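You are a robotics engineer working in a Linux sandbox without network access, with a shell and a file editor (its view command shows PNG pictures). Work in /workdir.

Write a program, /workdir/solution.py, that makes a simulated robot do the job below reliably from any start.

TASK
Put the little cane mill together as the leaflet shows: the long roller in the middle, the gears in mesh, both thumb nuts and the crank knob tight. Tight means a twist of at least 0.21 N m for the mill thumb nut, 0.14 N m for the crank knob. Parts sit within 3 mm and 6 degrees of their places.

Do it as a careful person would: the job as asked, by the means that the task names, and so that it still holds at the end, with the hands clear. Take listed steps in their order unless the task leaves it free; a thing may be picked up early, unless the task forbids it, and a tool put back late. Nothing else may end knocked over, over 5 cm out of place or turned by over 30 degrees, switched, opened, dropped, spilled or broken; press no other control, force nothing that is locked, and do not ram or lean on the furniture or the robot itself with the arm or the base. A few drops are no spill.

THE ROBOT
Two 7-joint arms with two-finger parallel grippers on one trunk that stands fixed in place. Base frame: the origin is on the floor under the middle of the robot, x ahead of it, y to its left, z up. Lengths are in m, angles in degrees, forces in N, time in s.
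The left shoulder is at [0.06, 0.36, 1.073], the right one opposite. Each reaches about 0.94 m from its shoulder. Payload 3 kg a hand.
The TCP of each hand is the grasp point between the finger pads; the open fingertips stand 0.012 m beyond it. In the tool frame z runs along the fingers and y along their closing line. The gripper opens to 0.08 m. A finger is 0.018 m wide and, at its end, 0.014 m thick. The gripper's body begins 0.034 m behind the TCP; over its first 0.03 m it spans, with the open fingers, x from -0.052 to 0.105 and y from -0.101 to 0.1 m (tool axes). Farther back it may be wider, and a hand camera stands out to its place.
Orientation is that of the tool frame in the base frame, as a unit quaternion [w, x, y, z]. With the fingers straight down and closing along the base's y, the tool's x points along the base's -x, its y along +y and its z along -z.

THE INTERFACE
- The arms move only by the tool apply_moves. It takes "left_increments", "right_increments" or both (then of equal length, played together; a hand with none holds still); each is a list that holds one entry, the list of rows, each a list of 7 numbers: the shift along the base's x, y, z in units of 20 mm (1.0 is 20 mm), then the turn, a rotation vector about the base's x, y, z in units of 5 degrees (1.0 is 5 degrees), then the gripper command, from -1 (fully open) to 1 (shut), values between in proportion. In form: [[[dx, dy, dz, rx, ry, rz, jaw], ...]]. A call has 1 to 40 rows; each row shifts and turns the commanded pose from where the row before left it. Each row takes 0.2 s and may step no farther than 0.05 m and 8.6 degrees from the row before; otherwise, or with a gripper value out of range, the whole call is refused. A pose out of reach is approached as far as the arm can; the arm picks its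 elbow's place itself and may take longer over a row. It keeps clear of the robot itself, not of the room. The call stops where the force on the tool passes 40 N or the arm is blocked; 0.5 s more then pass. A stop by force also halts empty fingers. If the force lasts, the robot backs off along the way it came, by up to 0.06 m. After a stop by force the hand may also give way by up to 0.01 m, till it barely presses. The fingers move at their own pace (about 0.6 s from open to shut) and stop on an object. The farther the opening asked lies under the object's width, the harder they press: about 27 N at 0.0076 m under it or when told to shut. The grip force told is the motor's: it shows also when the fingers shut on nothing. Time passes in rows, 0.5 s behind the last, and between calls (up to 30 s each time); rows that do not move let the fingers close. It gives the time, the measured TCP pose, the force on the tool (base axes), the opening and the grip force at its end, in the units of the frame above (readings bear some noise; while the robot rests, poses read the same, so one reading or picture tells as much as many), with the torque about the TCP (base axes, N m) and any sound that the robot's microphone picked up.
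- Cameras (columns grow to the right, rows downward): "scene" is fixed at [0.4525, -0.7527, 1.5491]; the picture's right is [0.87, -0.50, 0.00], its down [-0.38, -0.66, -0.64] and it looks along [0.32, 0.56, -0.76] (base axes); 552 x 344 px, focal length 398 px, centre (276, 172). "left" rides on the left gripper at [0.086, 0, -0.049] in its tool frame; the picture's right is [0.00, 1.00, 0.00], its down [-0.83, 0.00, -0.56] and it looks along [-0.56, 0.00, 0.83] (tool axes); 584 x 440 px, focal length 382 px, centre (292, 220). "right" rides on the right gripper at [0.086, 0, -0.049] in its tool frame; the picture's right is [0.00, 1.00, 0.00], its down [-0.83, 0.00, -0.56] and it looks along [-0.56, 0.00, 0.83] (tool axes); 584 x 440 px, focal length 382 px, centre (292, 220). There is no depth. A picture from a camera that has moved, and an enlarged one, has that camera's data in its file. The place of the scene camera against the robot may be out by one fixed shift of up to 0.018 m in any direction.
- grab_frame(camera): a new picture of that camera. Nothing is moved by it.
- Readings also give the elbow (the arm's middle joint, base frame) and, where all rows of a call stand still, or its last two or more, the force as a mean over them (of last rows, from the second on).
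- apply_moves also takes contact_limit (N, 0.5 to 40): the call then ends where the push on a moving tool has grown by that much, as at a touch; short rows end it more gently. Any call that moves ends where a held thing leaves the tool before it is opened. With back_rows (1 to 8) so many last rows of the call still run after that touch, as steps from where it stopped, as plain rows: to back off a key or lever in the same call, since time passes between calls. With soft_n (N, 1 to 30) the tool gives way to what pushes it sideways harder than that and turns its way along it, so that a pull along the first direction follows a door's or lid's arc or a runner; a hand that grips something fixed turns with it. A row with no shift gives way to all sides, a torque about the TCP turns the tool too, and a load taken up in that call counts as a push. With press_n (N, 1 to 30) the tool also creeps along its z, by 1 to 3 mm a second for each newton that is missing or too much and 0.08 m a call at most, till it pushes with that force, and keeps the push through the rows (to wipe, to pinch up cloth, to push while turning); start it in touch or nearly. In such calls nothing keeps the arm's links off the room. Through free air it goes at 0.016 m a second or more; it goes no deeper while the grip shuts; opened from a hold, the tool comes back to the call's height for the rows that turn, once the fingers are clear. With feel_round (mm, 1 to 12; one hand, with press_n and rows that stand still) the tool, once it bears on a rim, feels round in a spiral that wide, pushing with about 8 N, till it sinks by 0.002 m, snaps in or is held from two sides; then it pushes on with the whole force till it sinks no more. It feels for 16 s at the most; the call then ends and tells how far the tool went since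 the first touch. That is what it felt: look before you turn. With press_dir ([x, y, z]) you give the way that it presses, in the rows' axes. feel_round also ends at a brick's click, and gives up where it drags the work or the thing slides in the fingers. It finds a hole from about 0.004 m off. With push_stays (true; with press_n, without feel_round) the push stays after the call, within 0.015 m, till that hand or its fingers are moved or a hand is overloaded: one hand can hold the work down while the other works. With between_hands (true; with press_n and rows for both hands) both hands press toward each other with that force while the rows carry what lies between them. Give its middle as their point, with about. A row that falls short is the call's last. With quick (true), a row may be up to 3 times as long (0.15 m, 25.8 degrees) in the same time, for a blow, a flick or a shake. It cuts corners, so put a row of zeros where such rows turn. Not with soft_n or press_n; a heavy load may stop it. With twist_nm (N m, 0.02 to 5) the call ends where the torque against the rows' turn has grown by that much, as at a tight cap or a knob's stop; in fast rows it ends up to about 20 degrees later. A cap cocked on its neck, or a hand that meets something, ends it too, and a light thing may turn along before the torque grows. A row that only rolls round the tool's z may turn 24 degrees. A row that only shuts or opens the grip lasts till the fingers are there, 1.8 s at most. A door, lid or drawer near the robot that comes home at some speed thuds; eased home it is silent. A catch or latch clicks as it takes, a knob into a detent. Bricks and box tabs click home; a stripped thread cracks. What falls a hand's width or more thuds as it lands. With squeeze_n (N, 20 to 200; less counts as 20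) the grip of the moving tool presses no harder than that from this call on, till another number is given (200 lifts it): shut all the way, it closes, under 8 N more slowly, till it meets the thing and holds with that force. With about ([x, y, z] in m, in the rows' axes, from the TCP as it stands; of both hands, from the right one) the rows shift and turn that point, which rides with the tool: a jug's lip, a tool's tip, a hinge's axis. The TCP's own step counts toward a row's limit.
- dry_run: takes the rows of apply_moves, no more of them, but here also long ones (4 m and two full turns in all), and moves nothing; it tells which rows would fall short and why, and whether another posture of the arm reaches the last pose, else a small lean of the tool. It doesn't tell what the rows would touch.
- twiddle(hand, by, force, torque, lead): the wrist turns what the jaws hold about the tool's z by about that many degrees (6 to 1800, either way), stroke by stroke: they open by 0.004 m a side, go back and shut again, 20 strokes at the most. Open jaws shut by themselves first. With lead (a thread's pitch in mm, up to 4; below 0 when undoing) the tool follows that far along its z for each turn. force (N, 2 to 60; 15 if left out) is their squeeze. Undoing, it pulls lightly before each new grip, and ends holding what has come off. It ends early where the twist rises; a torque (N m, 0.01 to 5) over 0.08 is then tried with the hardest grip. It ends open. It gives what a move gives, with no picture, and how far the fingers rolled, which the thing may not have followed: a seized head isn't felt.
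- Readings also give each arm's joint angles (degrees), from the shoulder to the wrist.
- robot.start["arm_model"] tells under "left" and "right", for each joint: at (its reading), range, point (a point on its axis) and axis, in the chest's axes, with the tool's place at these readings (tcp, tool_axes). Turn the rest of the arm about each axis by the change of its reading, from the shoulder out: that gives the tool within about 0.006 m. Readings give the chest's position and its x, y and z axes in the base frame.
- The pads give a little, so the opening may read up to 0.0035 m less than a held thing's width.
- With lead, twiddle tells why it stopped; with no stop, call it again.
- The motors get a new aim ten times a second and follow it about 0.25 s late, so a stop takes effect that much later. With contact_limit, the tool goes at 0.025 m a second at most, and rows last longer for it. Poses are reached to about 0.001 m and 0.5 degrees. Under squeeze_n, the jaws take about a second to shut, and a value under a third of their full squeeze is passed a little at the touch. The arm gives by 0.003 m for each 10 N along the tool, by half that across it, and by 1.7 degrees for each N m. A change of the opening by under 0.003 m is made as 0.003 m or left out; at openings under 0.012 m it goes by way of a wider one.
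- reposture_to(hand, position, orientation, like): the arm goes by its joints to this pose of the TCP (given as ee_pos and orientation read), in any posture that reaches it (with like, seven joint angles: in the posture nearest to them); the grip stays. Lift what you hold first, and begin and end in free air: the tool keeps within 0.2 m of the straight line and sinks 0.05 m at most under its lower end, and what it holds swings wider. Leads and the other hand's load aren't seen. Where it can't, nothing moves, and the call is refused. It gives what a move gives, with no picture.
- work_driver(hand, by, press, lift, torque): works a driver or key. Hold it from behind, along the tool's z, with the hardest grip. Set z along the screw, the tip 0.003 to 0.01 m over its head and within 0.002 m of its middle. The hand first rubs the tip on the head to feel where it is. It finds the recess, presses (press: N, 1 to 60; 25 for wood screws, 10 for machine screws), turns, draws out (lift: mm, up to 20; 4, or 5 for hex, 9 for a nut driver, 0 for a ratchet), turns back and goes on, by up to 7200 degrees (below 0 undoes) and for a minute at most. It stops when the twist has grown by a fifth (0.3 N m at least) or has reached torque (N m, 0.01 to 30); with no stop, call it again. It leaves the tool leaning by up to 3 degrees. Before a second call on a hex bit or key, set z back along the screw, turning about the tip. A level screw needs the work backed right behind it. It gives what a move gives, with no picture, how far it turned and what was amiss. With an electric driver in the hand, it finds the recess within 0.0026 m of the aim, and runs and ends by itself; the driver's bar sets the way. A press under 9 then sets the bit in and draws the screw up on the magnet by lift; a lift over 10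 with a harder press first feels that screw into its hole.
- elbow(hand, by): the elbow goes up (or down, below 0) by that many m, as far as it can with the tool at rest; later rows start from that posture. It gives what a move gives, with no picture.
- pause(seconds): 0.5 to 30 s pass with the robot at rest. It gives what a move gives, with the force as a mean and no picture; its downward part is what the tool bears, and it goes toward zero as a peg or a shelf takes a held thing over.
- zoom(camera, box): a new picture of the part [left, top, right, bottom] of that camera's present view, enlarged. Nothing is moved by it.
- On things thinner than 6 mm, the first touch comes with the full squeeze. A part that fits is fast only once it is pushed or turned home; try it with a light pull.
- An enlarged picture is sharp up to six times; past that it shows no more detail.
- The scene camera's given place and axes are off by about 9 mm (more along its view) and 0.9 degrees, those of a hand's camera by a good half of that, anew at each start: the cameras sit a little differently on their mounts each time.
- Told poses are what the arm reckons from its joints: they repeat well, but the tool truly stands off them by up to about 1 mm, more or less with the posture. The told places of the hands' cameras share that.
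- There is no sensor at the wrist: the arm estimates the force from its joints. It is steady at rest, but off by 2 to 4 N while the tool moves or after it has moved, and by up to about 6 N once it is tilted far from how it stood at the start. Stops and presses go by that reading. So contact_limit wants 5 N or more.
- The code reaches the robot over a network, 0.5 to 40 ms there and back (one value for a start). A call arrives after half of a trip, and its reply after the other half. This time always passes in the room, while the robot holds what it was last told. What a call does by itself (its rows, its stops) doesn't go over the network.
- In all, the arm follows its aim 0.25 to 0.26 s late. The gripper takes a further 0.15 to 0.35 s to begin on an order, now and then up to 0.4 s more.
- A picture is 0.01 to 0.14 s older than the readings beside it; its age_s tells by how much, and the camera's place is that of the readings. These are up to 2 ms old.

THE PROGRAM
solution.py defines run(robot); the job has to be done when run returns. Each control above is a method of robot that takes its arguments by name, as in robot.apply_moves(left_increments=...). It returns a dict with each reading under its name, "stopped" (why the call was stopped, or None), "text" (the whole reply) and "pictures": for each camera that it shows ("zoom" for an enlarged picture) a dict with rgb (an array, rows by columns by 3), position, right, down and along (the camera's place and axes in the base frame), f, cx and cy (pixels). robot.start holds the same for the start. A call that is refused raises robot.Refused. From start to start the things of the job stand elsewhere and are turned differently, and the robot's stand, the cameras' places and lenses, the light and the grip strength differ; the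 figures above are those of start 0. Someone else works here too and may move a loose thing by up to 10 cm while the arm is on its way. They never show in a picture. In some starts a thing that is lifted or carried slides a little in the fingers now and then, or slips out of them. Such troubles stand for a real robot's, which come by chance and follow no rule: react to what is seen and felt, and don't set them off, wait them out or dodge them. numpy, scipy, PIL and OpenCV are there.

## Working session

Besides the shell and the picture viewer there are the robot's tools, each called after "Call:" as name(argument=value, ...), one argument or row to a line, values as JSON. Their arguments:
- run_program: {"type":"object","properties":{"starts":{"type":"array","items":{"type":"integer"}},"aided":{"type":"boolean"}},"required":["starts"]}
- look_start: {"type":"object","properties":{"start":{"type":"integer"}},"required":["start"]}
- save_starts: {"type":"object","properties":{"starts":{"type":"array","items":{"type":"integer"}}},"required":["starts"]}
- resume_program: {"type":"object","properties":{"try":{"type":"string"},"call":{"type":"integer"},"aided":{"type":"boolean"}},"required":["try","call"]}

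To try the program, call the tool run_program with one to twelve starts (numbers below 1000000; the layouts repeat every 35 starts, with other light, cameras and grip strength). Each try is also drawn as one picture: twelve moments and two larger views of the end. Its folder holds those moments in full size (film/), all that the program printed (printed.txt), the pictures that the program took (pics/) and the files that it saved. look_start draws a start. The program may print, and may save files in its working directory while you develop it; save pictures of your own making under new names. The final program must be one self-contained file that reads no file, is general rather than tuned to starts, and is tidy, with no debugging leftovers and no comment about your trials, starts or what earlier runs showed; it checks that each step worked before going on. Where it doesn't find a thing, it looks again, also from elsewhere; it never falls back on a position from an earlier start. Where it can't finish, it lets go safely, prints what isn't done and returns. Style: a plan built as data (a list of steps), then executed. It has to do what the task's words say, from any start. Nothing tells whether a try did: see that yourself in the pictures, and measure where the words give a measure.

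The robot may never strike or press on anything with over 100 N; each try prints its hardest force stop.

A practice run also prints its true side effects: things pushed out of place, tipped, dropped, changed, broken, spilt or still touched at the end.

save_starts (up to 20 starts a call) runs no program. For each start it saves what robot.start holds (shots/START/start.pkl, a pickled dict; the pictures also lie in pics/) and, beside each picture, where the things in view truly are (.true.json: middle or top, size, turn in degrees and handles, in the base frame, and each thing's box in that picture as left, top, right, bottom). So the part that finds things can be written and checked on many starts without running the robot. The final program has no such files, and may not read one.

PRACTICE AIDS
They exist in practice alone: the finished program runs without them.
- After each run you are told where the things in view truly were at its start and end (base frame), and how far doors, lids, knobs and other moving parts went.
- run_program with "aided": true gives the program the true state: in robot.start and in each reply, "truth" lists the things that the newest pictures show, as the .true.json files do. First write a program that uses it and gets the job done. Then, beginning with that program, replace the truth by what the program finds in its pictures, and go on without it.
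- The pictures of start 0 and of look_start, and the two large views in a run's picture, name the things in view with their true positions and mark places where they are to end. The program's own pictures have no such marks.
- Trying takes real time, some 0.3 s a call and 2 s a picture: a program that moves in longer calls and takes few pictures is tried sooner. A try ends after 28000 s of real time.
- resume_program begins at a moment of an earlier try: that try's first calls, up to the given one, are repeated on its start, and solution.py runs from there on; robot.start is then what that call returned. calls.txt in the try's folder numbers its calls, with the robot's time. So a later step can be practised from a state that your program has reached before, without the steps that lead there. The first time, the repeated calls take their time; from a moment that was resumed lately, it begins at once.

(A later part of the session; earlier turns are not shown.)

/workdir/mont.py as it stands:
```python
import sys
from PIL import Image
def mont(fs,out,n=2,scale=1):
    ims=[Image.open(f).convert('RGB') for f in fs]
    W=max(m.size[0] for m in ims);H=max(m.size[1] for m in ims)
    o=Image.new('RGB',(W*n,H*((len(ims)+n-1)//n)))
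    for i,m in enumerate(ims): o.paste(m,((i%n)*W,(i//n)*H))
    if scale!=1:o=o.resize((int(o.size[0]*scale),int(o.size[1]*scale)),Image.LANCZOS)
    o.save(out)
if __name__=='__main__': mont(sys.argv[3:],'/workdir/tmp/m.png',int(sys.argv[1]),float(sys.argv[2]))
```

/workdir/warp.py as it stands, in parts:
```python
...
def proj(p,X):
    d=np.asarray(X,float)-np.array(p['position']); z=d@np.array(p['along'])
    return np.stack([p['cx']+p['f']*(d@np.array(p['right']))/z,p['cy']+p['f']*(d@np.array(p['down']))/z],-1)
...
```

View /workdir/tmp/m.png

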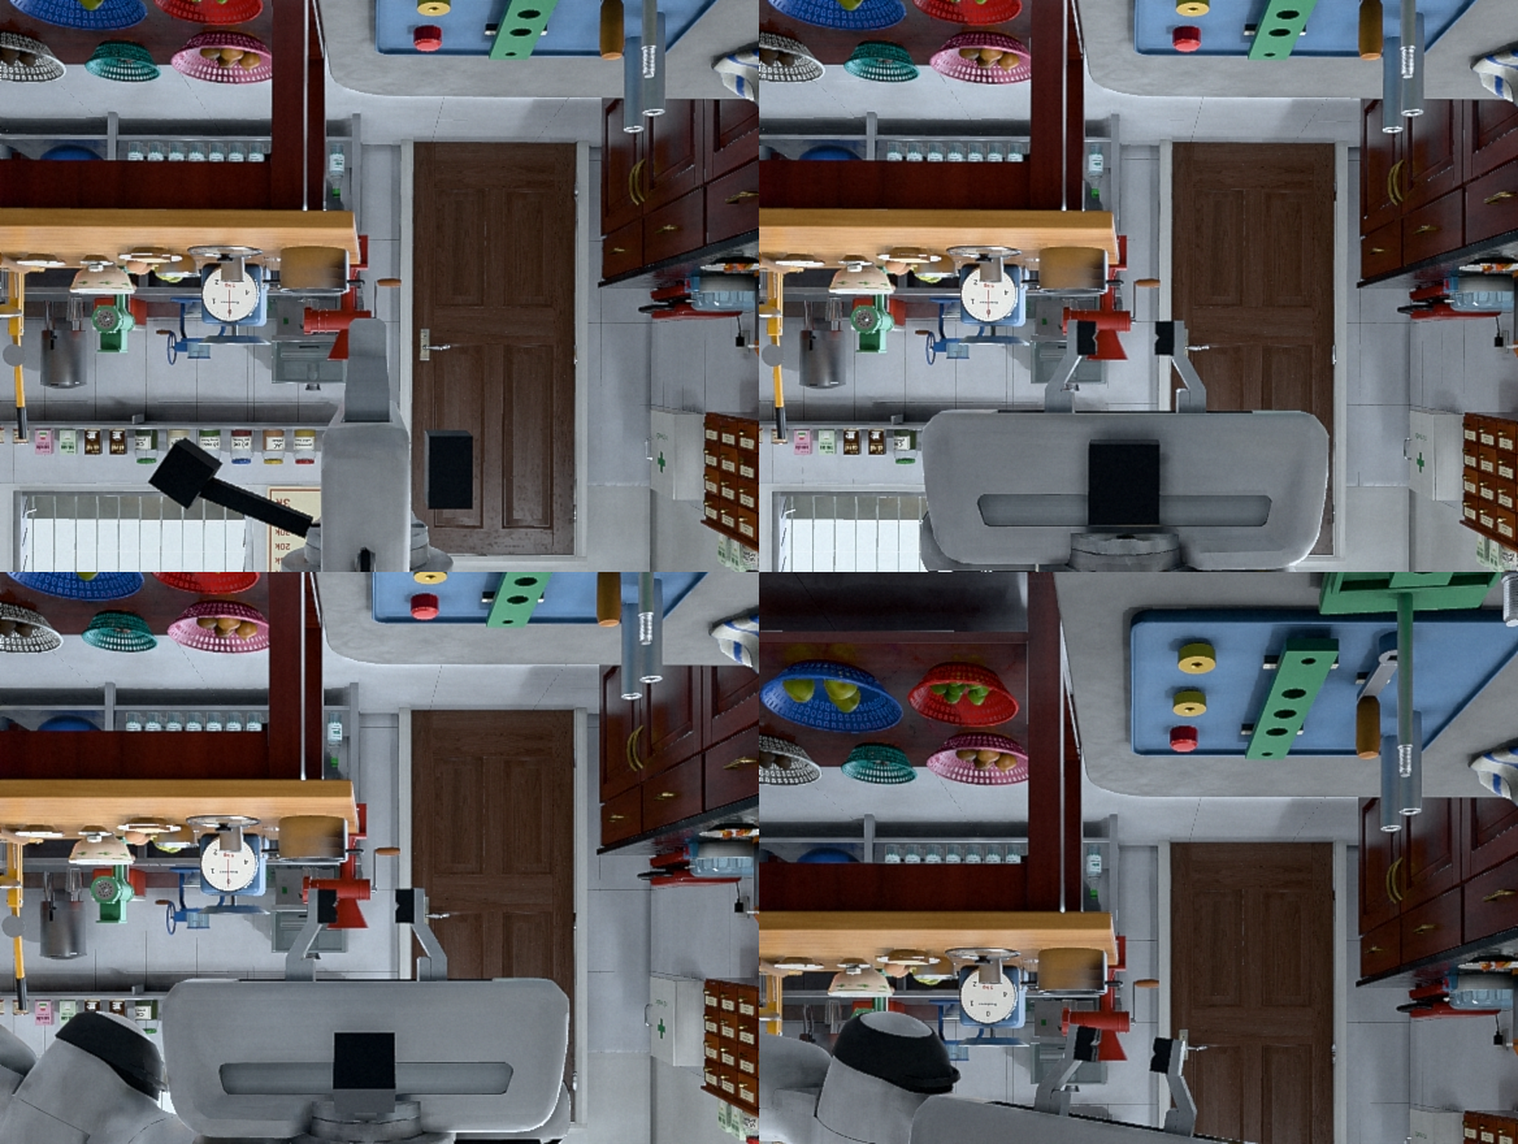

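```bash
cd /workdir; tail -1 runs/006*/log.txt | cut -c130-; cat > vis0.py <<'E'
import numpy as np, cv2, pickle
from scipy.spatial.transform import Rotation as Rot
from scipy.ndimage import map_coordinates
from scipy.optimize import least_squares
class View:
    def __init__(s,p,fix=np.zeros(8)):
        s.rgb=p['rgb'];s.p=p
        A=np.array([p['right'],p['down'],p['along']]).T
        u,_,v=np.linalg.svd(A);s.A0=u@v;s.pos0=np.array(p['position']);s.f0=p['f'];s.c=np.array([p['cx'],p['cy']])
        s.img=cv2.GaussianBlur(np.sqrt(s.rgb.astype(np.float32)/255),(0,0),.8)
        s.set(fix)
    def set(s,fix):
        s.pos=s.pos0+s.A0@fix[:3];s.A=s.A0@Rot.from_rotvec(fix[3:6]).as_matrix();s.f=s.f0*(1+fix[6]);s.k=fix[7]
    def proj(s,P):
        d=(np.asarray(P)-s.pos)@s.A;x=d[...,:2]/d[...,2:]
        return s.c+s.f*x*(1+s.k*(x**2).sum(-1,keepdims=True))
    def plane(s,uv,z):
        x=(np.asarray(uv,float)-s.c)/s.f;d=np.concatenate([x,np.ones_like(x[...,:1])],-1)@s.A.T
        return s.pos+d*((z-s.pos[2])/d[...,2:])
    def edges(s,P,T,w):
        a=s.proj(P);t=s.proj(P+1e-4*T)-a;t/=np.linalg.norm(t,axis=1,keepdims=True);n=np.stack([t[:,1],-t[:,0]],1)
        st=np.arange(-w-1,w+1.01,.5)
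        q=(a[:,None]+st[None,:,None]*n[:,None]-.5).astype(np.float32)
        pr=cv2.remap(s.img,q[...,0],q[...,1],cv2.INTER_CUBIC,borderMode=cv2.BORDER_REPLICATE)
        g=np.linalg.norm(pr[:,2:]-pr[:,:-2],axis=2);st=st[1:-1]
        k=g[:,1:-1].argmax(1)+1;i=np.arange(len(k));l,m,r=g[i,k-1],g[i,k],g[i,k+1]
        off=st[k]+.25*(l-r)/np.minimum(l-2*m+r,-1e-9)
        H,W=s.rgb.shape[:2]
        ok=(m>=l)&(m>=r)&(m>.012)&(a[:,0]>w)&(a[:,1]>w)&(a[:,0]<W-w)&(a[:,1]<H-w)
        return a+off[:,None]*n,n,ok
def circ(c,r,n=48):
    a=np.arange(n)*2*np.pi/n;u=np.stack([np.cos(a),np.sin(a),0*a],1)
    return np.array(c)+r*u,np.stack([-u[:,1],u[:,0],0*a],1)
def load(run,n,fix=np.zeros(8)):
    import glob
    return View(pickle.load(open(glob.glob(f'/workdir/runs/{run}*')[0]+f'/{n}.pkl','rb')),fix)
def ortho(v,c,half,res):
    xs=c[0]+np.arange(half[0],-half[0],-res);ys=c[1]+np.arange(half[1],-half[1],-res)
    X,Y=np.meshgrid(xs,ys,indexing='ij');uv=(v.proj(np.stack([X,Y,0*X+c[2]],-1))-.5).astype(np.float32)
    return cv2.remap(v.rgb,uv[...,0],uv[...,1],cv2.INTER_CUBIC)
E
cd runs/006*; python3 ../../mont.py 4 .75 c0.png c2.png c4.png c5.png c6.png g0.png g1.png r0.png d1.png d4.png e0.png f1.png f3.png h0.png n0.png n1.png
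```

```text
 w 0.0299 0.1 None []
```

View /workdir/tmp/m.png

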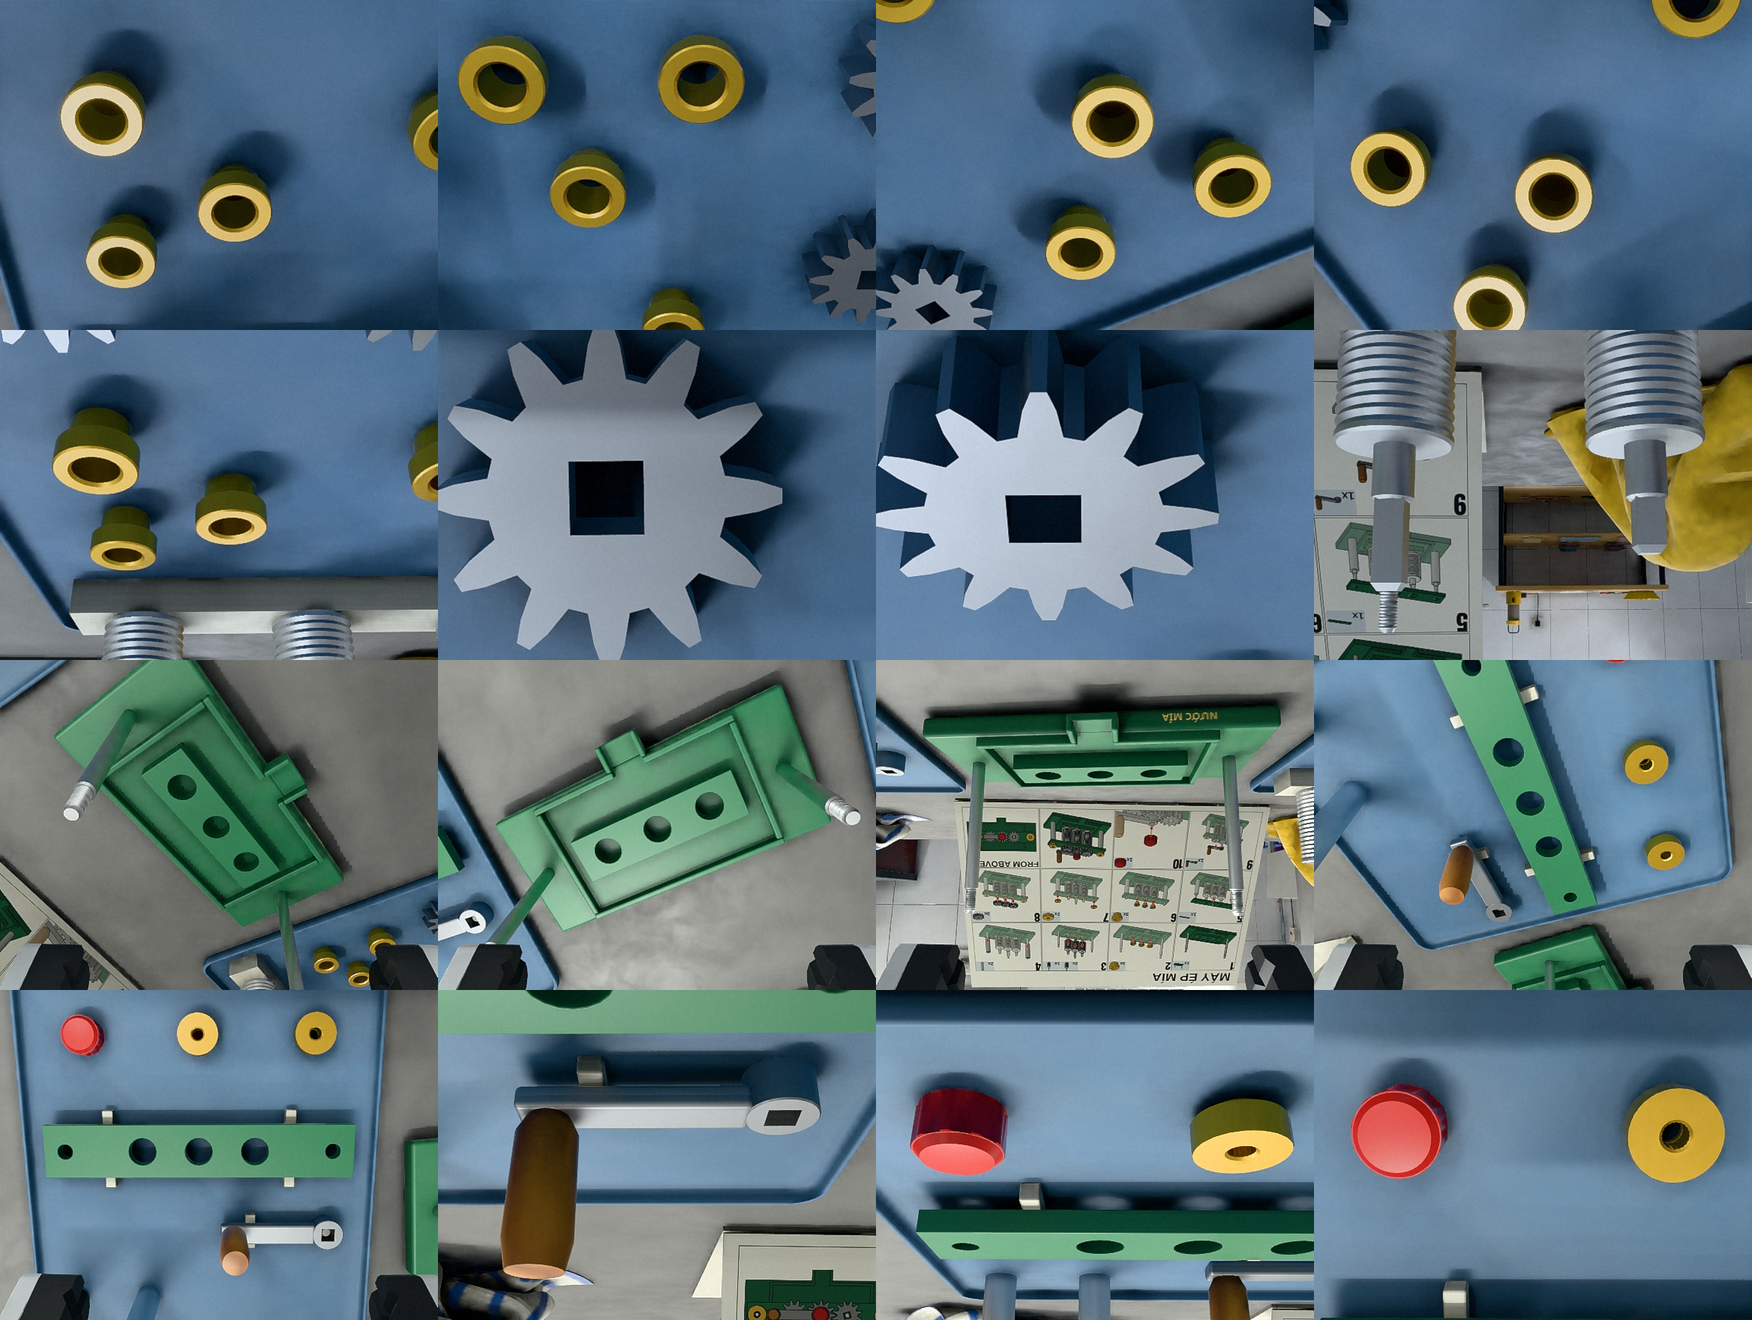

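```bash
cd /workdir; cat > cal1.py <<'E'
from vis0 import *
import sys
def bundle(views,feats,x0,fix0=np.zeros(8),free=[1]*8,ws=(6,4,2.5,2,2),offs=None,pr=True):
    """feats(x)-> list of (P,T)"""
    x=np.array(x0,float);fix=fix0.copy();free=np.array(free,bool)
    for it,w in enumerate(ws):
        obs=[]
        for vi,v in enumerate(views):
            v.set(fix)
            for fi,(P,T) in enumerate(feats(x)):
                o=offs[vi][fi] if (offs is not None and it==0) else 0
                if o is None: continue
                q,n,ok=v.edges(P+o,T,w)
                if ok.sum()>.6*len(ok):obs.append((vi,fi,q[ok],n[ok],ok))
        def res(y):
            f=fix.copy();f[free]=y[:free.sum()];F=feats(y[free.sum():])
            for v in views:v.set(f)
            return np.concatenate([((views[vi].proj(F[fi][0][ok])-q)*n).sum(1) for vi,fi,q,n,ok in obs])
        r=least_squares(res,np.r_[fix[free],x],loss='soft_l1' if it<2 else 'cauchy',f_scale=.4,x_scale=1e-3)
        fix[free]=r.x[:free.sum()];x=r.x[free.sum():]
    e=res(r.x)
    if pr:print('med',np.median(abs(e)).round(3),'fix',(fix[:3]*1e3).round(2),np.degrees(fix[3:6]).round(2),fix[6:].round(4),'x',(x*1e3).round(2))
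    return fix,x
def search(v,P,T,R=.012,st=.0007):
    best=[]
    g=cv2.GaussianBlur(v.img,(0,0),1.2);gx=cv2.Sobel(g,-1,1,0)/8;gy=cv2.Sobel(g,-1,0,1)/8
    d=np.arange(-R,R,st);D=np.stack([*np.meshgrid(d,d),np.zeros((len(d),len(d)))],-1).reshape(-1,3)
    a=v.proj(P[None]+D[:,None]);t=v.proj(P+1e-4*T)-v.proj(P);t/=np.linalg.norm(t,axis=1,keepdims=True)
    q=(a-.5).astype(np.float32)
    G=np.linalg.norm(cv2.remap(gx,q[...,0],q[...,1],1)*t[None,:,1:]-cv2.remap(gy,q[...,0],q[...,1],1)*t[None,:,:1],axis=2)
    s=np.sqrt(G).mean(1);return D[s.argmax()]
def draw(v,F,sc=2):
    im=cv2.resize(v.rgb,None,fx=sc,fy=sc,interpolation=cv2.INTER_CUBIC)
    for P in F:
        for u in v.proj(P[0] if isinstance(P,tuple) else P)*sc: 
            if abs(u).max()<5000: cv2.circle(im,(int(u[0]),int(u[1])),1,(255,0,255),-1)
    return im
if __name__=='__main__':
    V=[load('006',f'c{i}') for i in range(8)]
    def feats(x): return [circ([x[2*i],x[2*i+1],x[6]],x[7]) for i in range(3)]
    x0=[.711,.079,.771,.079,.748,.121,.752,.0124]
    offs=[[search(v,*f) for f in feats(x0)] for v in V]
    fix,x=bundle(V,feats,x0,free=[1]*6+[0,0],offs=offs,ws=(3,3,2,2))
    f2,x=bundle(V,feats,x,fix,free=[1]*7+[0],ws=(2,2))
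    f2,x=bundle(V,feats,x,fix,ws=(2,2))
    np.save('fixL.npy',fix)
    V=[load('006',f'f{i}') for i in range(5)]
    def feats(x):
        u=np.array([np.cos(x[2]),np.sin(x[2]),0]);c=np.array([x[0],x[1],x[3]])
        return [circ(c+u*x[4]*i,x[5]) for i in(-1,0,1)]+[circ(c+u*x[6]*i,x[7]) for i in(-1,1)]
    x0=[.74,-.42,-np.pi/2,.752,.042,.0103,.1,.0055]
    offs=[[search(v,np.vstack([f[0] for f in feats(x0)]),np.vstack([f[1] for f in feats(x0)]))]*5 for v in V]
    fix,x=bundle(V,feats,x0,free=[1]*6+[0,0],offs=offs,ws=(4,3,2,2))
    f2,x2=bundle(V,feats,x,fix,ws=(2,2))
    V=[load('006',f'd{i}') for i in range(6)]
    def feats(x):
        u=np.array([np.cos(x[2]),np.sin(x[2]),0]);c=np.array([x[0],x[1],x[3]])
        return [circ(c+u*x[4]*i,x[5]) for i in(-1,0,1)]
    x0=[.778,-.135,np.radians(-85),.758,.042,.0103]
    offs=[[search(v,np.vstack([f[0] for f in feats(x0)]),np.vstack([f[1] for f in feats(x0)]),.015)]*5 for v in V]
    f2,x=bundle(V,feats,x0,fix,free=[0]*8,offs=offs,ws=(4,3,2,2))
    f2,x=bundle(V,feats,x,fix,free=[1]*6+[0,0],ws=(2,2))
    np.save('fixR.npy',fix)
E
python3 cal1.py
```

```text
med 0.659 fix [ 3.48 13.32 -2.71] [ 2.88  0.64 -0.88] [0. 0.] x [710.81  75.57 771.68  77.07 747.03 119.32 752.24  12.99]
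med 0.72 fix [ 3.7  11.29 -2.87] [ 2.81  0.56 -0.88] [0.0291 0.    ] x [710.96  76.03 771.01  77.54 746.84 119.23 748.7   12.83]
med 0.915 fix [ 15.68  15.96 -37.11] [ 2.74 -2.38  2.55] [ 0.0989 -0.0327] x [707.64  75.54 771.88  71.93 748.92 118.64 749.63  13.65]
med 0.173 fix [ -4.1   -1.07 -34.3 ] [-0.36 -0.02 -0.12] [0. 0.] x [  739.81  -421.73 -1567.29   752.17    45.92    11.18   109.32     6.14]
med 0.182 fix [ -4.11  -1.58 -45.64] [-0.47 -0.03 -0.1 ] [ 0.0148 -0.0066] x [  739.83  -422.2  -1567.85   752.31    46.91    11.42   111.74     6.27]
med 0.257 fix [ -4.1   -1.07 -34.3 ] [-0.36 -0.02 -0.12] [0. 0.] x [  778.98  -135.85 -1478.69   759.57    45.92    11.21]
med 0.173 fix [-1.15 -0.95 -8.14] [-0.4  -0.53  0.25] [0. 0.] x [  778.28  -135.91 -1488.76   760.22    42.06    10.28]
```

```bash
cd /workdir; cat > cal2.py <<'E'
from cal1 import *
V=[load('006',f'c{i}') for i in range(8)]+[load('005',n) for n in ['a1','a2','a3','a3z']]
def feats(x): return [circ([x[2*i],x[2*i+1],x[6]],r) for i in range(3) for r in (x[7],x[8])]
x0=[.711,.079,.771,.079,.748,.121,.752,.0124,.008]
offs=[[search(v,np.vstack([f[0] for f in feats(x0)]),np.vstack([f[1] for f in feats(x0)]))]*6 for v in V]
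print(np.array([o[0] for o in offs])*1e3)
fix,x=bundle(V,feats,x0,free=[1]*6+[0,0],offs=offs,ws=(4,4,3,3,2,2))
f2,x2=bundle(V,feats,x,fix,free=[1]*7+[0],ws=(2,2))
f2,x2=bundle(V,feats,x,fix,ws=(2,2))
np.save('fixL.npy',fix)
for v in V:v.set(fix)
cv2.imwrite('tmp/m.png',np.vstack([np.hstack([draw(V[i],feats(x),1) for i in r]) for r in [(0,2,4),(5,6,11)]])[...,::-1])
V=[load('006',f'f{i}') for i in range(5)]+[load('005',n) for n in ['b4','b5']]
def feats(x):
    u=np.array([np.cos(x[2]),np.sin(x[2]),0]);c=np.array([x[0],x[1],x[3]])
    return [circ(c+u*x[4]*i,x[5]) for i in(-1,0,1)]+[circ(c+u*x[6]*i,x[7]) for i in(-1,1)]
x0=[.74,-.42,-np.pi/2,.752,.042,.0103,.1,.0055]
offs=[[search(v,np.vstack([f[0] for f in feats(x0)]),np.vstack([f[1] for f in feats(x0)]))]*5 for v in V]
fix,x=bundle(V,feats,x0,free=[1]*6+[0,0],offs=offs,ws=(4,3,2,2))
f2,x2=bundle(V,feats,x,fix,ws=(2,2))
np.save('fixR.npy',fix)
V=[load('006',f'd{i}') for i in range(6)]+[load('005',n) for n in ['b1','b2','b2z','b3','b3z']]
def feats(x):
    u=np.array([np.cos(x[2]),np.sin(x[2]),0]);c=np.array([x[0],x[1],x[3]])
    return [circ(c+u*x[4]*i,x[5]) for i in(-1,0,1)]
x0=[.7785,-.1358,np.radians(-85),.76,.042,.0103]
f2,x=bundle(V,feats,x0,fix,free=[0]*8,ws=(4,3,2,2))
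f2,x=bundle(V,feats,x,fix,free=[1]*6+[0,0],ws=(2,2))
f2,x=bundle(V,feats,x,fix,ws=(2,2))
E
python3 cal2.py
```

```text
[[  1.3  -8.5   0. ]
 [  5.5  -4.3   0. ]
 [  5.5  -1.5   0. ]
 [ -3.6  -7.8   0. ]
 [ -5.   -1.5   0. ]
 [ -1.5  -9.2   0. ]
 [  2.7  -9.2   0. ]
 [  2.   -9.2   0. ]
 [  1.3 -11.3   0. ]
 [  6.9  -8.5   0. ]
 [  1.3  -6.4   0. ]
 [  1.3  -6.4   0. ]]
med 0.321 fix [4.3  0.17 8.85] [0.49 0.36 0.02] [0. 0.] x [710.17  76.58 770.18  77.   746.85 118.86 752.37  12.6    8.24]
med 0.361 fix [4.34 0.34 8.16] [ 0.47  0.34 -0.01] [0.0038 0.    ] x [710.19  76.62 770.12  77.05 746.82 118.84 752.73  12.6    8.23]
med 0.359 fix [4.34 0.34 8.16] [ 0.47  0.34 -0.01] [ 0.0039 -0.0006] x [710.19  76.62 770.12  77.06 746.81 118.84 752.73  12.6    8.23]
med 0.184 fix [-3.05 -0.84 -7.4 ] [-0.31 -0.17  0.08] [0. 0.] x [  739.79  -419.96 -1571.71   752.01    41.98    10.26    99.96     5.63]
med 0.188 fix [-2.99 -0.77 -7.56] [-0.3  -0.18  0.06] [-0.0003  0.0018] x [  739.79  -419.98 -1571.41   752.03    42.01    10.27   100.03     5.63]
med 0.203 fix [-3.05 -0.84 -7.4 ] [-0.31 -0.17  0.08] [0. 0.] x [  778.33  -135.92 -1485.22   759.86    41.98    10.27]
med 0.189 fix [-2.67 -1.99 -7.38] [-0.56 -0.23 -0.03] [0. 0.] x [  778.3   -135.88 -1482.38   759.8     41.98    10.31]
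med 0.184 fix [-2.67 -1.97 -7.51] [-0.55 -0.23 -0.03] [0.0002 0.0031] x [  778.3   -135.88 -1482.43   759.79    41.99    10.31]
```

View /workdir/tmp/m.png

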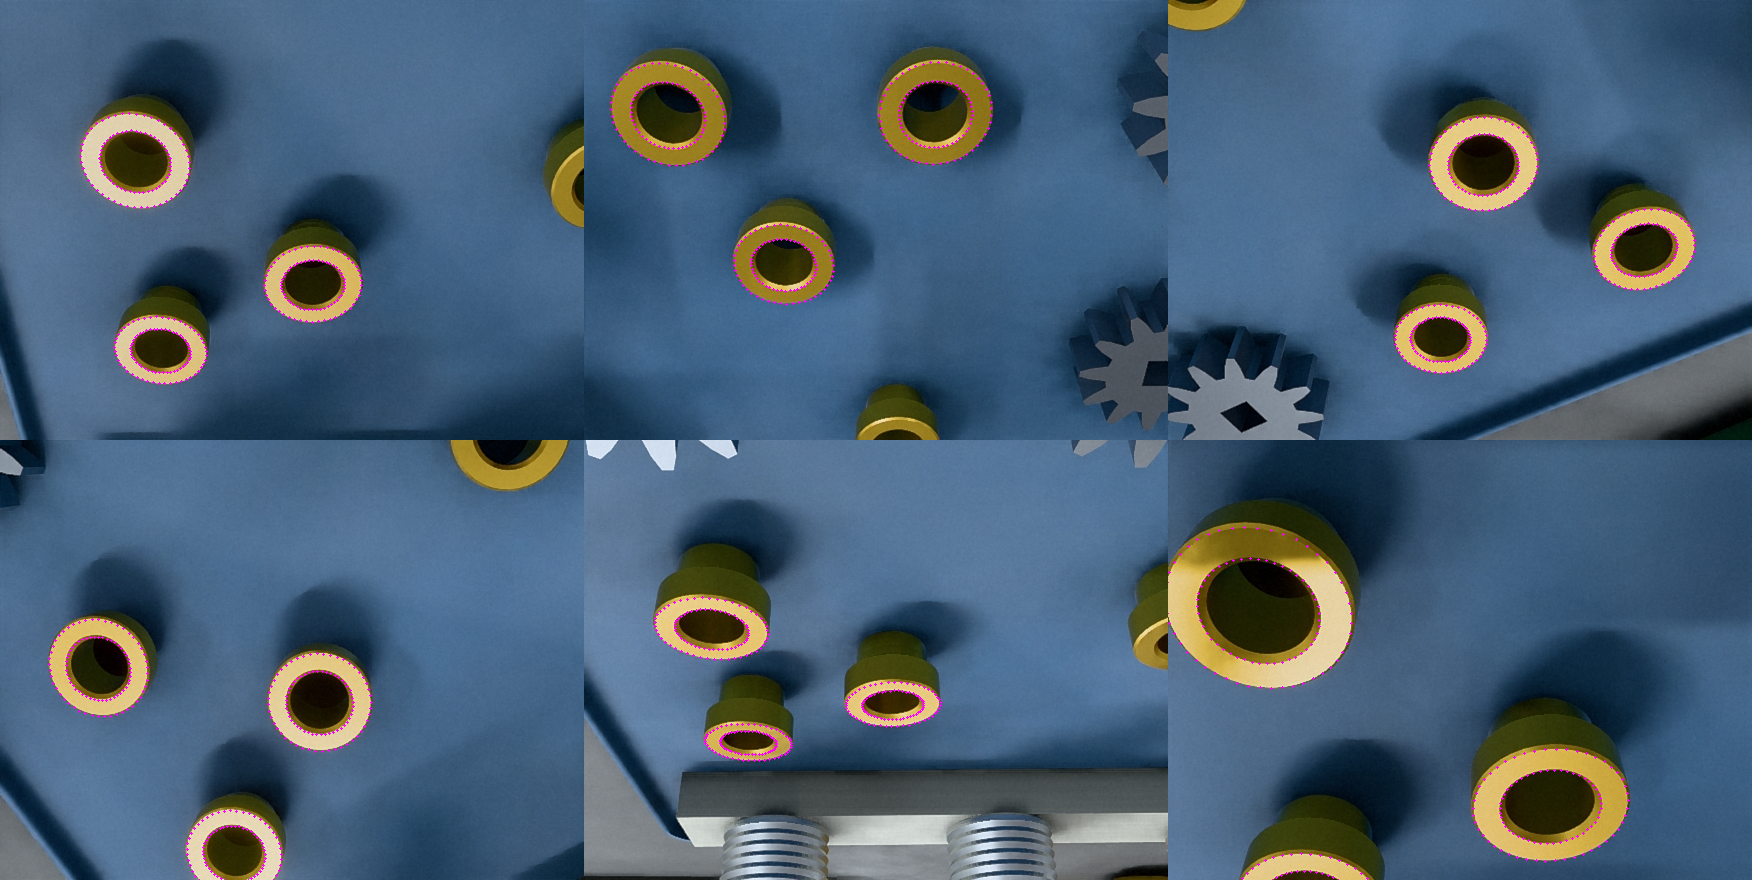

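```bash
cd /workdir; cat > prof.py <<'E'
from cal1 import *
fL=np.load('fixL.npy');fR=np.load('fixR.npy')
def side(v,c,z0,z1,hw,res=.0001,zref=0):
    d=np.array(c)-v.pos[:2];d/=np.linalg.norm(d);u=np.array([d[1],-d[0]])
    zs=np.arange(z1,z0,-res);rs=np.arange(-hw,hw,res);Z,Rr=np.meshgrid(zs,rs,indexing='ij')
    uv=(v.proj(np.stack([c[0]+Rr*u[0],c[1]+Rr*u[1],Z],-1))-.5).astype(np.float32)
    im=cv2.remap(v.rgb,uv[...,0],uv[...,1],cv2.INTER_CUBIC)
    for z in np.arange(np.ceil(z0*200)/200,z1,.005):
        y=int((z1-z)/res);im[y,::6]=(255,0,0);cv2.putText(im,'%d'%round(z*1e3),(0,y),0,.4,(255,255,0))
    for r in np.arange(-.1,.1,.005):
        if abs(r)<hw: im[::6,int(round((r+hw)/res))]=(255,0,0)
    return im
def grid(im,half,res,st=.005):
    for r in np.arange(-.2,.2,st):
        if abs(r)<half[0]-res: im[int(round((r+half[0])/res)),::6]=(255,0,0)
        if abs(r)<half[1]-res: im[::6,int(round((r+half[1])/res))]=(255,0,0)
    return im
def hs(ims):
    H=max(i.shape[0] for i in ims);return np.hstack([np.pad(i,((0,H-i.shape[0]),(0,2),(0,0))) for i in ims])
def vs(ims):
    W=max(i.shape[1] for i in ims);return np.vstack([np.pad(i,((0,2),(0,W-i.shape[1]),(0,0))) for i in ims])
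def save(im): cv2.imwrite('/workdir/tmp/m.png',im[...,::-1])
E
cat > t.py <<'E'
from prof import *
r0=load('006','r0',fL);a4=load('005','a4',fL);c6=load('006','c6',fL)
e0=load('006','e0',fR);n0=load('006','n0',fR);h0=load('006','h0',fR);b3=load('005','b3',fR)
def c3(a):return np.array([.7783,-.1359])+a*np.array([np.cos(-1.483),np.sin(-1.483)])
save(hs([side(r0,[.8502,.0775],.80,.89,.024),side(r0,[.8502,.1625],.80,.89,.024),vs([side(c6,[.7102,.0766],.725,.765,.02),side(a4,[.8502,.1625],.725,.775,.024)]),side(b3,c3(.1),.79,.88,.012),vs([side(n0,[.6475,-.42],.725,.765,.02),side(n0,[.6475,-.505],.725,.765,.02)])]))
E
python3 t.py
```

```text
(no output)
```

View /workdir/tmp/m.png

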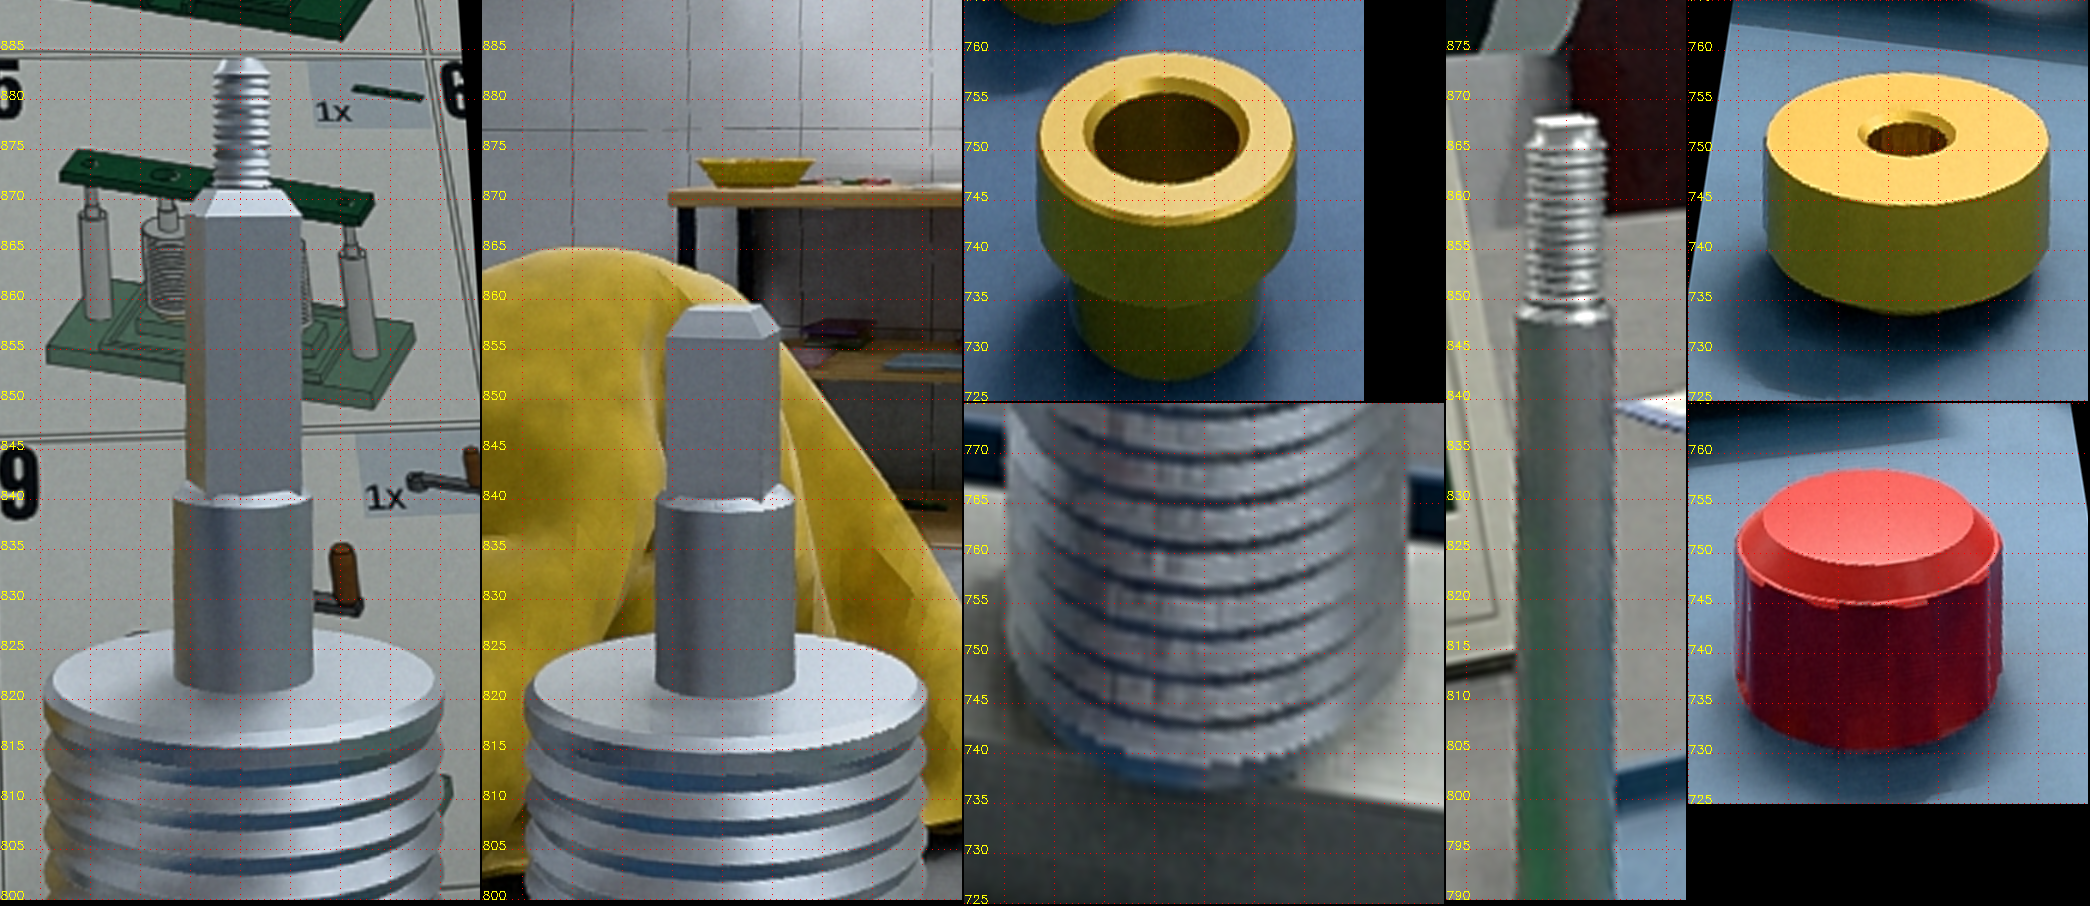

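```bash
cd /workdir; cat > t.py <<'E'
from prof import *
V=[load('006',n,fR) for n in ['f0','f1','f2','f3','f4','n0','n1']]+[load('005',n,fR) for n in ['b6','b6z']]
def feats(x): return [circ([x[0],x[1],x[2]],x[3]),circ([x[0],x[1],x[2]],x[4])]
bundle(V,feats,[.647,-.42,.750,.014,.0048],fR,free=[0]*8,ws=(8,6,4,2,2))
def feats(x): return [circ([x[0],x[1],x[2]],x[3])]
bundle(V,feats,[.647,-.505,.753,.0105],fR,free=[0]*8,ws=(6,4,2,2))
V=[load('006',n,fR) for n in ['f0','f1','f2','f3','f4','h0']]+[load('005',n,fR) for n in ['b4','b5','b5z','b7']]
_,x=bundle(V,feats,[.807,-.322,.749,.011],fR,free=[0]*8,ws=(10,8,6,4,2,2))
_,y=bundle(V,feats,[.807,-.392,.797,.0068],fR,free=[0]*8,ws=(10,8,6,4,2,2))
V=[load('005',n,fR) for n in ['b4','b7']]
bundle(V,feats,[.867,-.465,.826,.01],fR,free=[0]*8,ws=(4,3,2,2))
g0=load('006','g0',fL);h0=load('006','h0',fR);b5z=load('005','b5z',fR);d4=load('006','d4',fR);f3=load('006','f3',fR)
save(vs([hs([grid(ortho(g0,[.6402,.1612,.7482],(.027,.027),.00008),(.027,.027),.00008),side(h0,[.807,-.322],.725,.76,.02),side(h0,[.807,-.392],.725,.805,.015,.00012),side(load('006','n0',fR),[.647,-.42],.725,.76,.02)]),hs([grid(ortho(b5z,[.807,-.357,x[2]],(.02,.05),.0001),(.02,.05),.0001),grid(ortho(d4,[.7783,-.1359,.748],(.08,.13),.0003),(.08,.13),.0003,.01)])]))
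E
python3 t.py
```

```text
Traceback (most recent call last):
  File "/workdir/t.py", line 4, in <module>
    bundle(V,feats,[.647,-.42,.750,.014,.0048],fR,free=[0]*8,ws=(8,6,4,2,2))
    ~~~~~~^^^^^^^^^^^^^^^^^^^^^^^^^^^^^^^^^^^^^^^^^^^^^^^^^^^^^^^^^^^^^^^^^^
  File "/workdir/cal1.py", line 19, in bundle
    r=least_squares(res,np.r_[fix[free],x],loss='soft_l1' if it<2 else 'cauchy',f_scale=.4,x_scale=1e-3)
  File "/workdir/cal1.py", line 18, in res
    return np.concatenate([((views[vi].proj(F[fi][0][ok])-q)*n).sum(1) for vi,fi,q,n,ok in obs])
           ~~~~~~~~~~~~~~^^^^^^^^^^^^^^^^^^^^^^^^^^^^^^^^^^^^^^^^^^^^^^^^^^^^^^^^^^^^^^^^^^^^^^^
ValueError: need at least one array to concatenate
```

View /workdir/tmp/m.png

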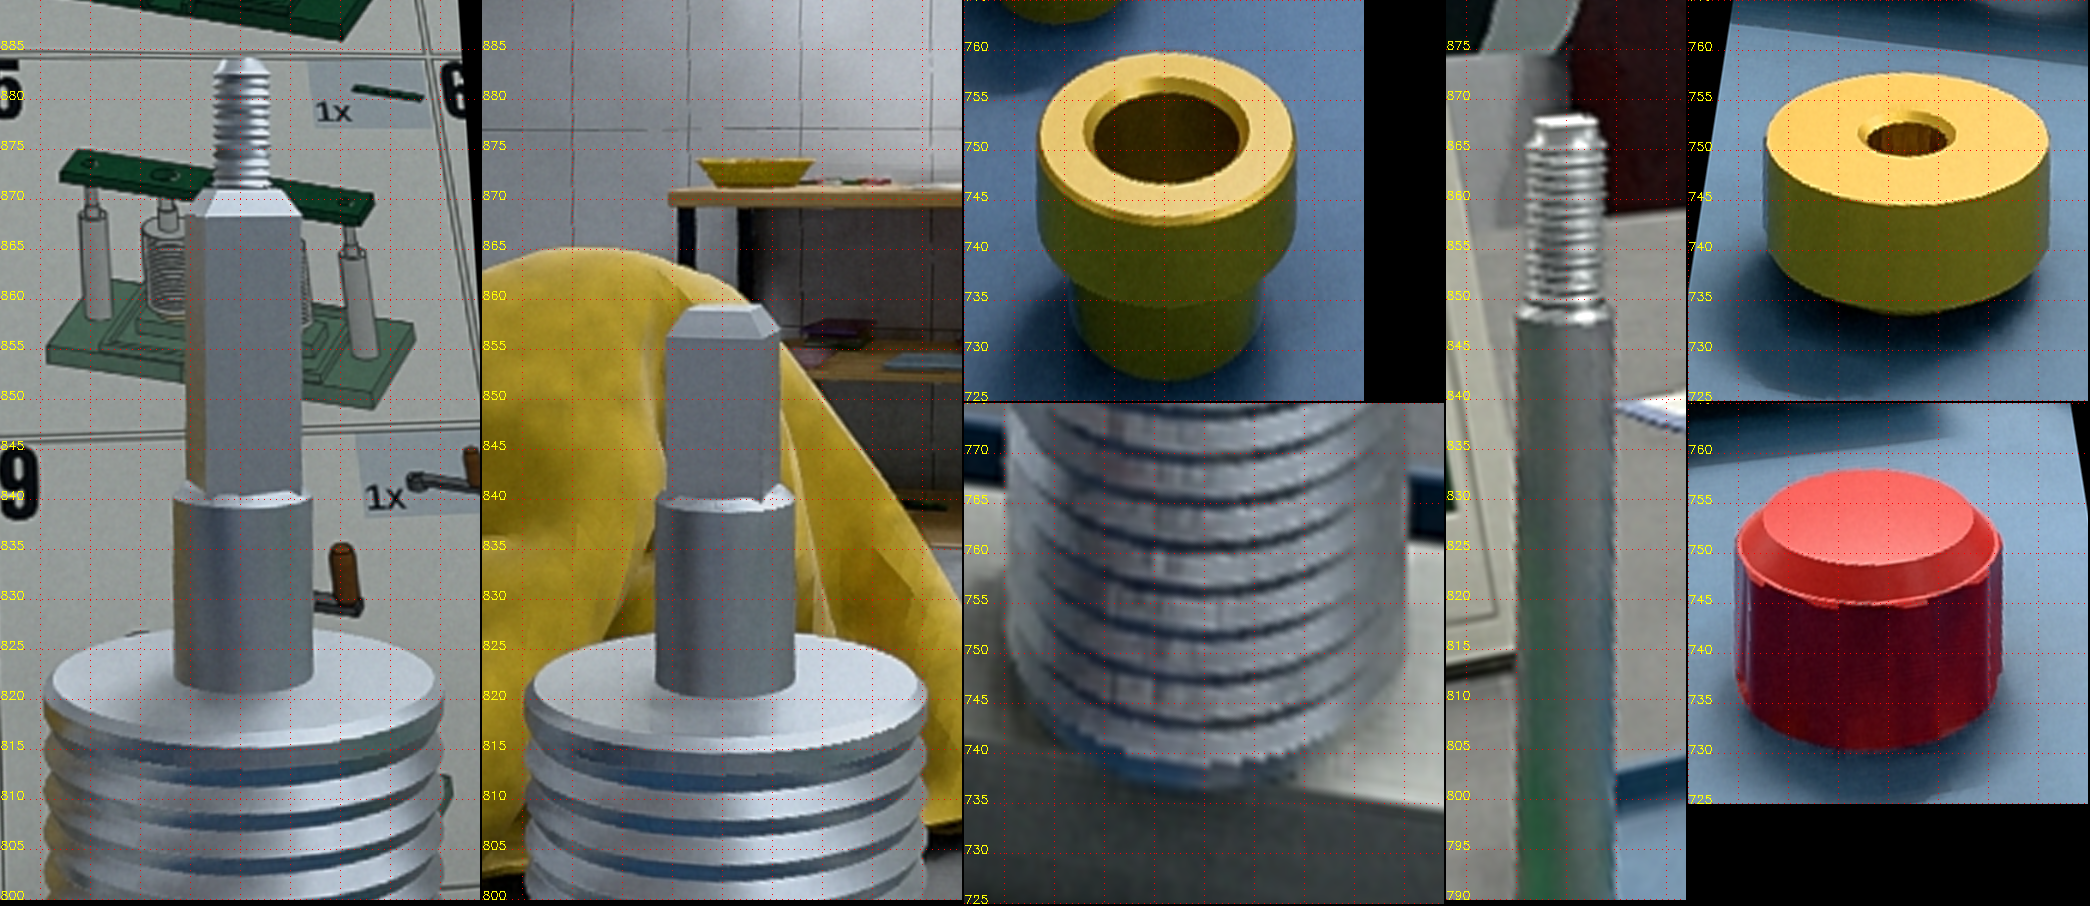

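```bash
cd /workdir; cat > t.py <<'E'
from prof import *
def fit(V,feats,x0):
    F=feats(x0);offs=[]
    for v in V:
        u=v.proj(F[0][0]);H,W=v.rgb.shape[:2]
        offs.append([search(v,np.vstack([f[0] for f in F]),np.vstack([f[1] for f in F]),.009,.0004) if (u>5).all() and (u<[W-5,H-5]).all() else None]*len(F))
    return bundle(V,feats,x0,fR,free=[0]*8,offs=offs,ws=(4,3,2,2))[1]
V=[load('006',n,fR) for n in ['f0','f1','f2','f3','f4','n0','n1']]+[load('005',n,fR) for n in ['b6','b6z']]
def feats(x): return [circ([x[0],x[1],x[2]],x[3]),circ([x[0],x[1],x[2]],x[4])]
nu=fit(V,feats,[.655,-.42,.746,.0148,.005])
def feats(x): return [circ([x[0],x[1],x[2]],x[3])]
kn=fit(V,feats,[.655,-.505,.75,.011])
V=[load('006',n,fR) for n in ['f0','f1','f2','f3','f4','h0']]+[load('005',n,fR) for n in ['b4','b5','b5z','b7']]
x=fit(V,feats,[.807,-.322,.747,.011])
y=fit(V,feats,[.807,-.392,.797,.0068])
V=[load('005',n,fR) for n in ['b4','b7']]
fit(V,lambda x:[circ(x[:3],x[3]),circ(x[:3],x[4])],[.867,-.465,.826,.01,.0055])
g0=load('006','g0',fL);h0=load('006','h0',fR);b5z=load('005','b5z',fR);d4=load('006','d4',fR);f3=load('006','f3',fR)
save(vs([hs([grid(ortho(g0,[.6402,.1612,.7482],(.027,.027),.00008),(.027,.027),.00008),side(h0,x[:2],.725,.76,.02),side(h0,y[:2],.725,.805,.015,.00012),vs([side(load('006','n0',fR),c[:2],.725,.76,.02) for c in (nu,kn)])]),hs([grid(ortho(b5z,[.807,-.357,x[2]],(.02,.05),.0001),(.02,.05),.0001),grid(ortho(d4,[.7783,-.1359,.748],(.08,.13),.0003),(.08,.13),.0003,.01)])]))
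E
python3 t.py
```

```text
med 0.471 fix [-3.05 -0.84 -7.4 ] [-0.31 -0.17  0.08] [0. 0.] x [ 654.79 -420.13  748.03   14.72    4.17]
med 0.477 fix [-3.05 -0.84 -7.4 ] [-0.31 -0.17  0.08] [0. 0.] x [ 654.71 -505.22  750.77   11.04]
med 0.355 fix [-3.05 -0.84 -7.4 ] [-0.31 -0.17  0.08] [0. 0.] x [ 806.74 -320.14  748.91   11.71]
med 0.198 fix [-3.05 -0.84 -7.4 ] [-0.31 -0.17  0.08] [0. 0.] x [ 806.73 -394.1   798.21    8.51]
med 0.409 fix [-3.05 -0.84 -7.4 ] [-0.31 -0.17  0.08] [0. 0.] x [ 864.92 -464.67  826.41   10.14    4.78]
```

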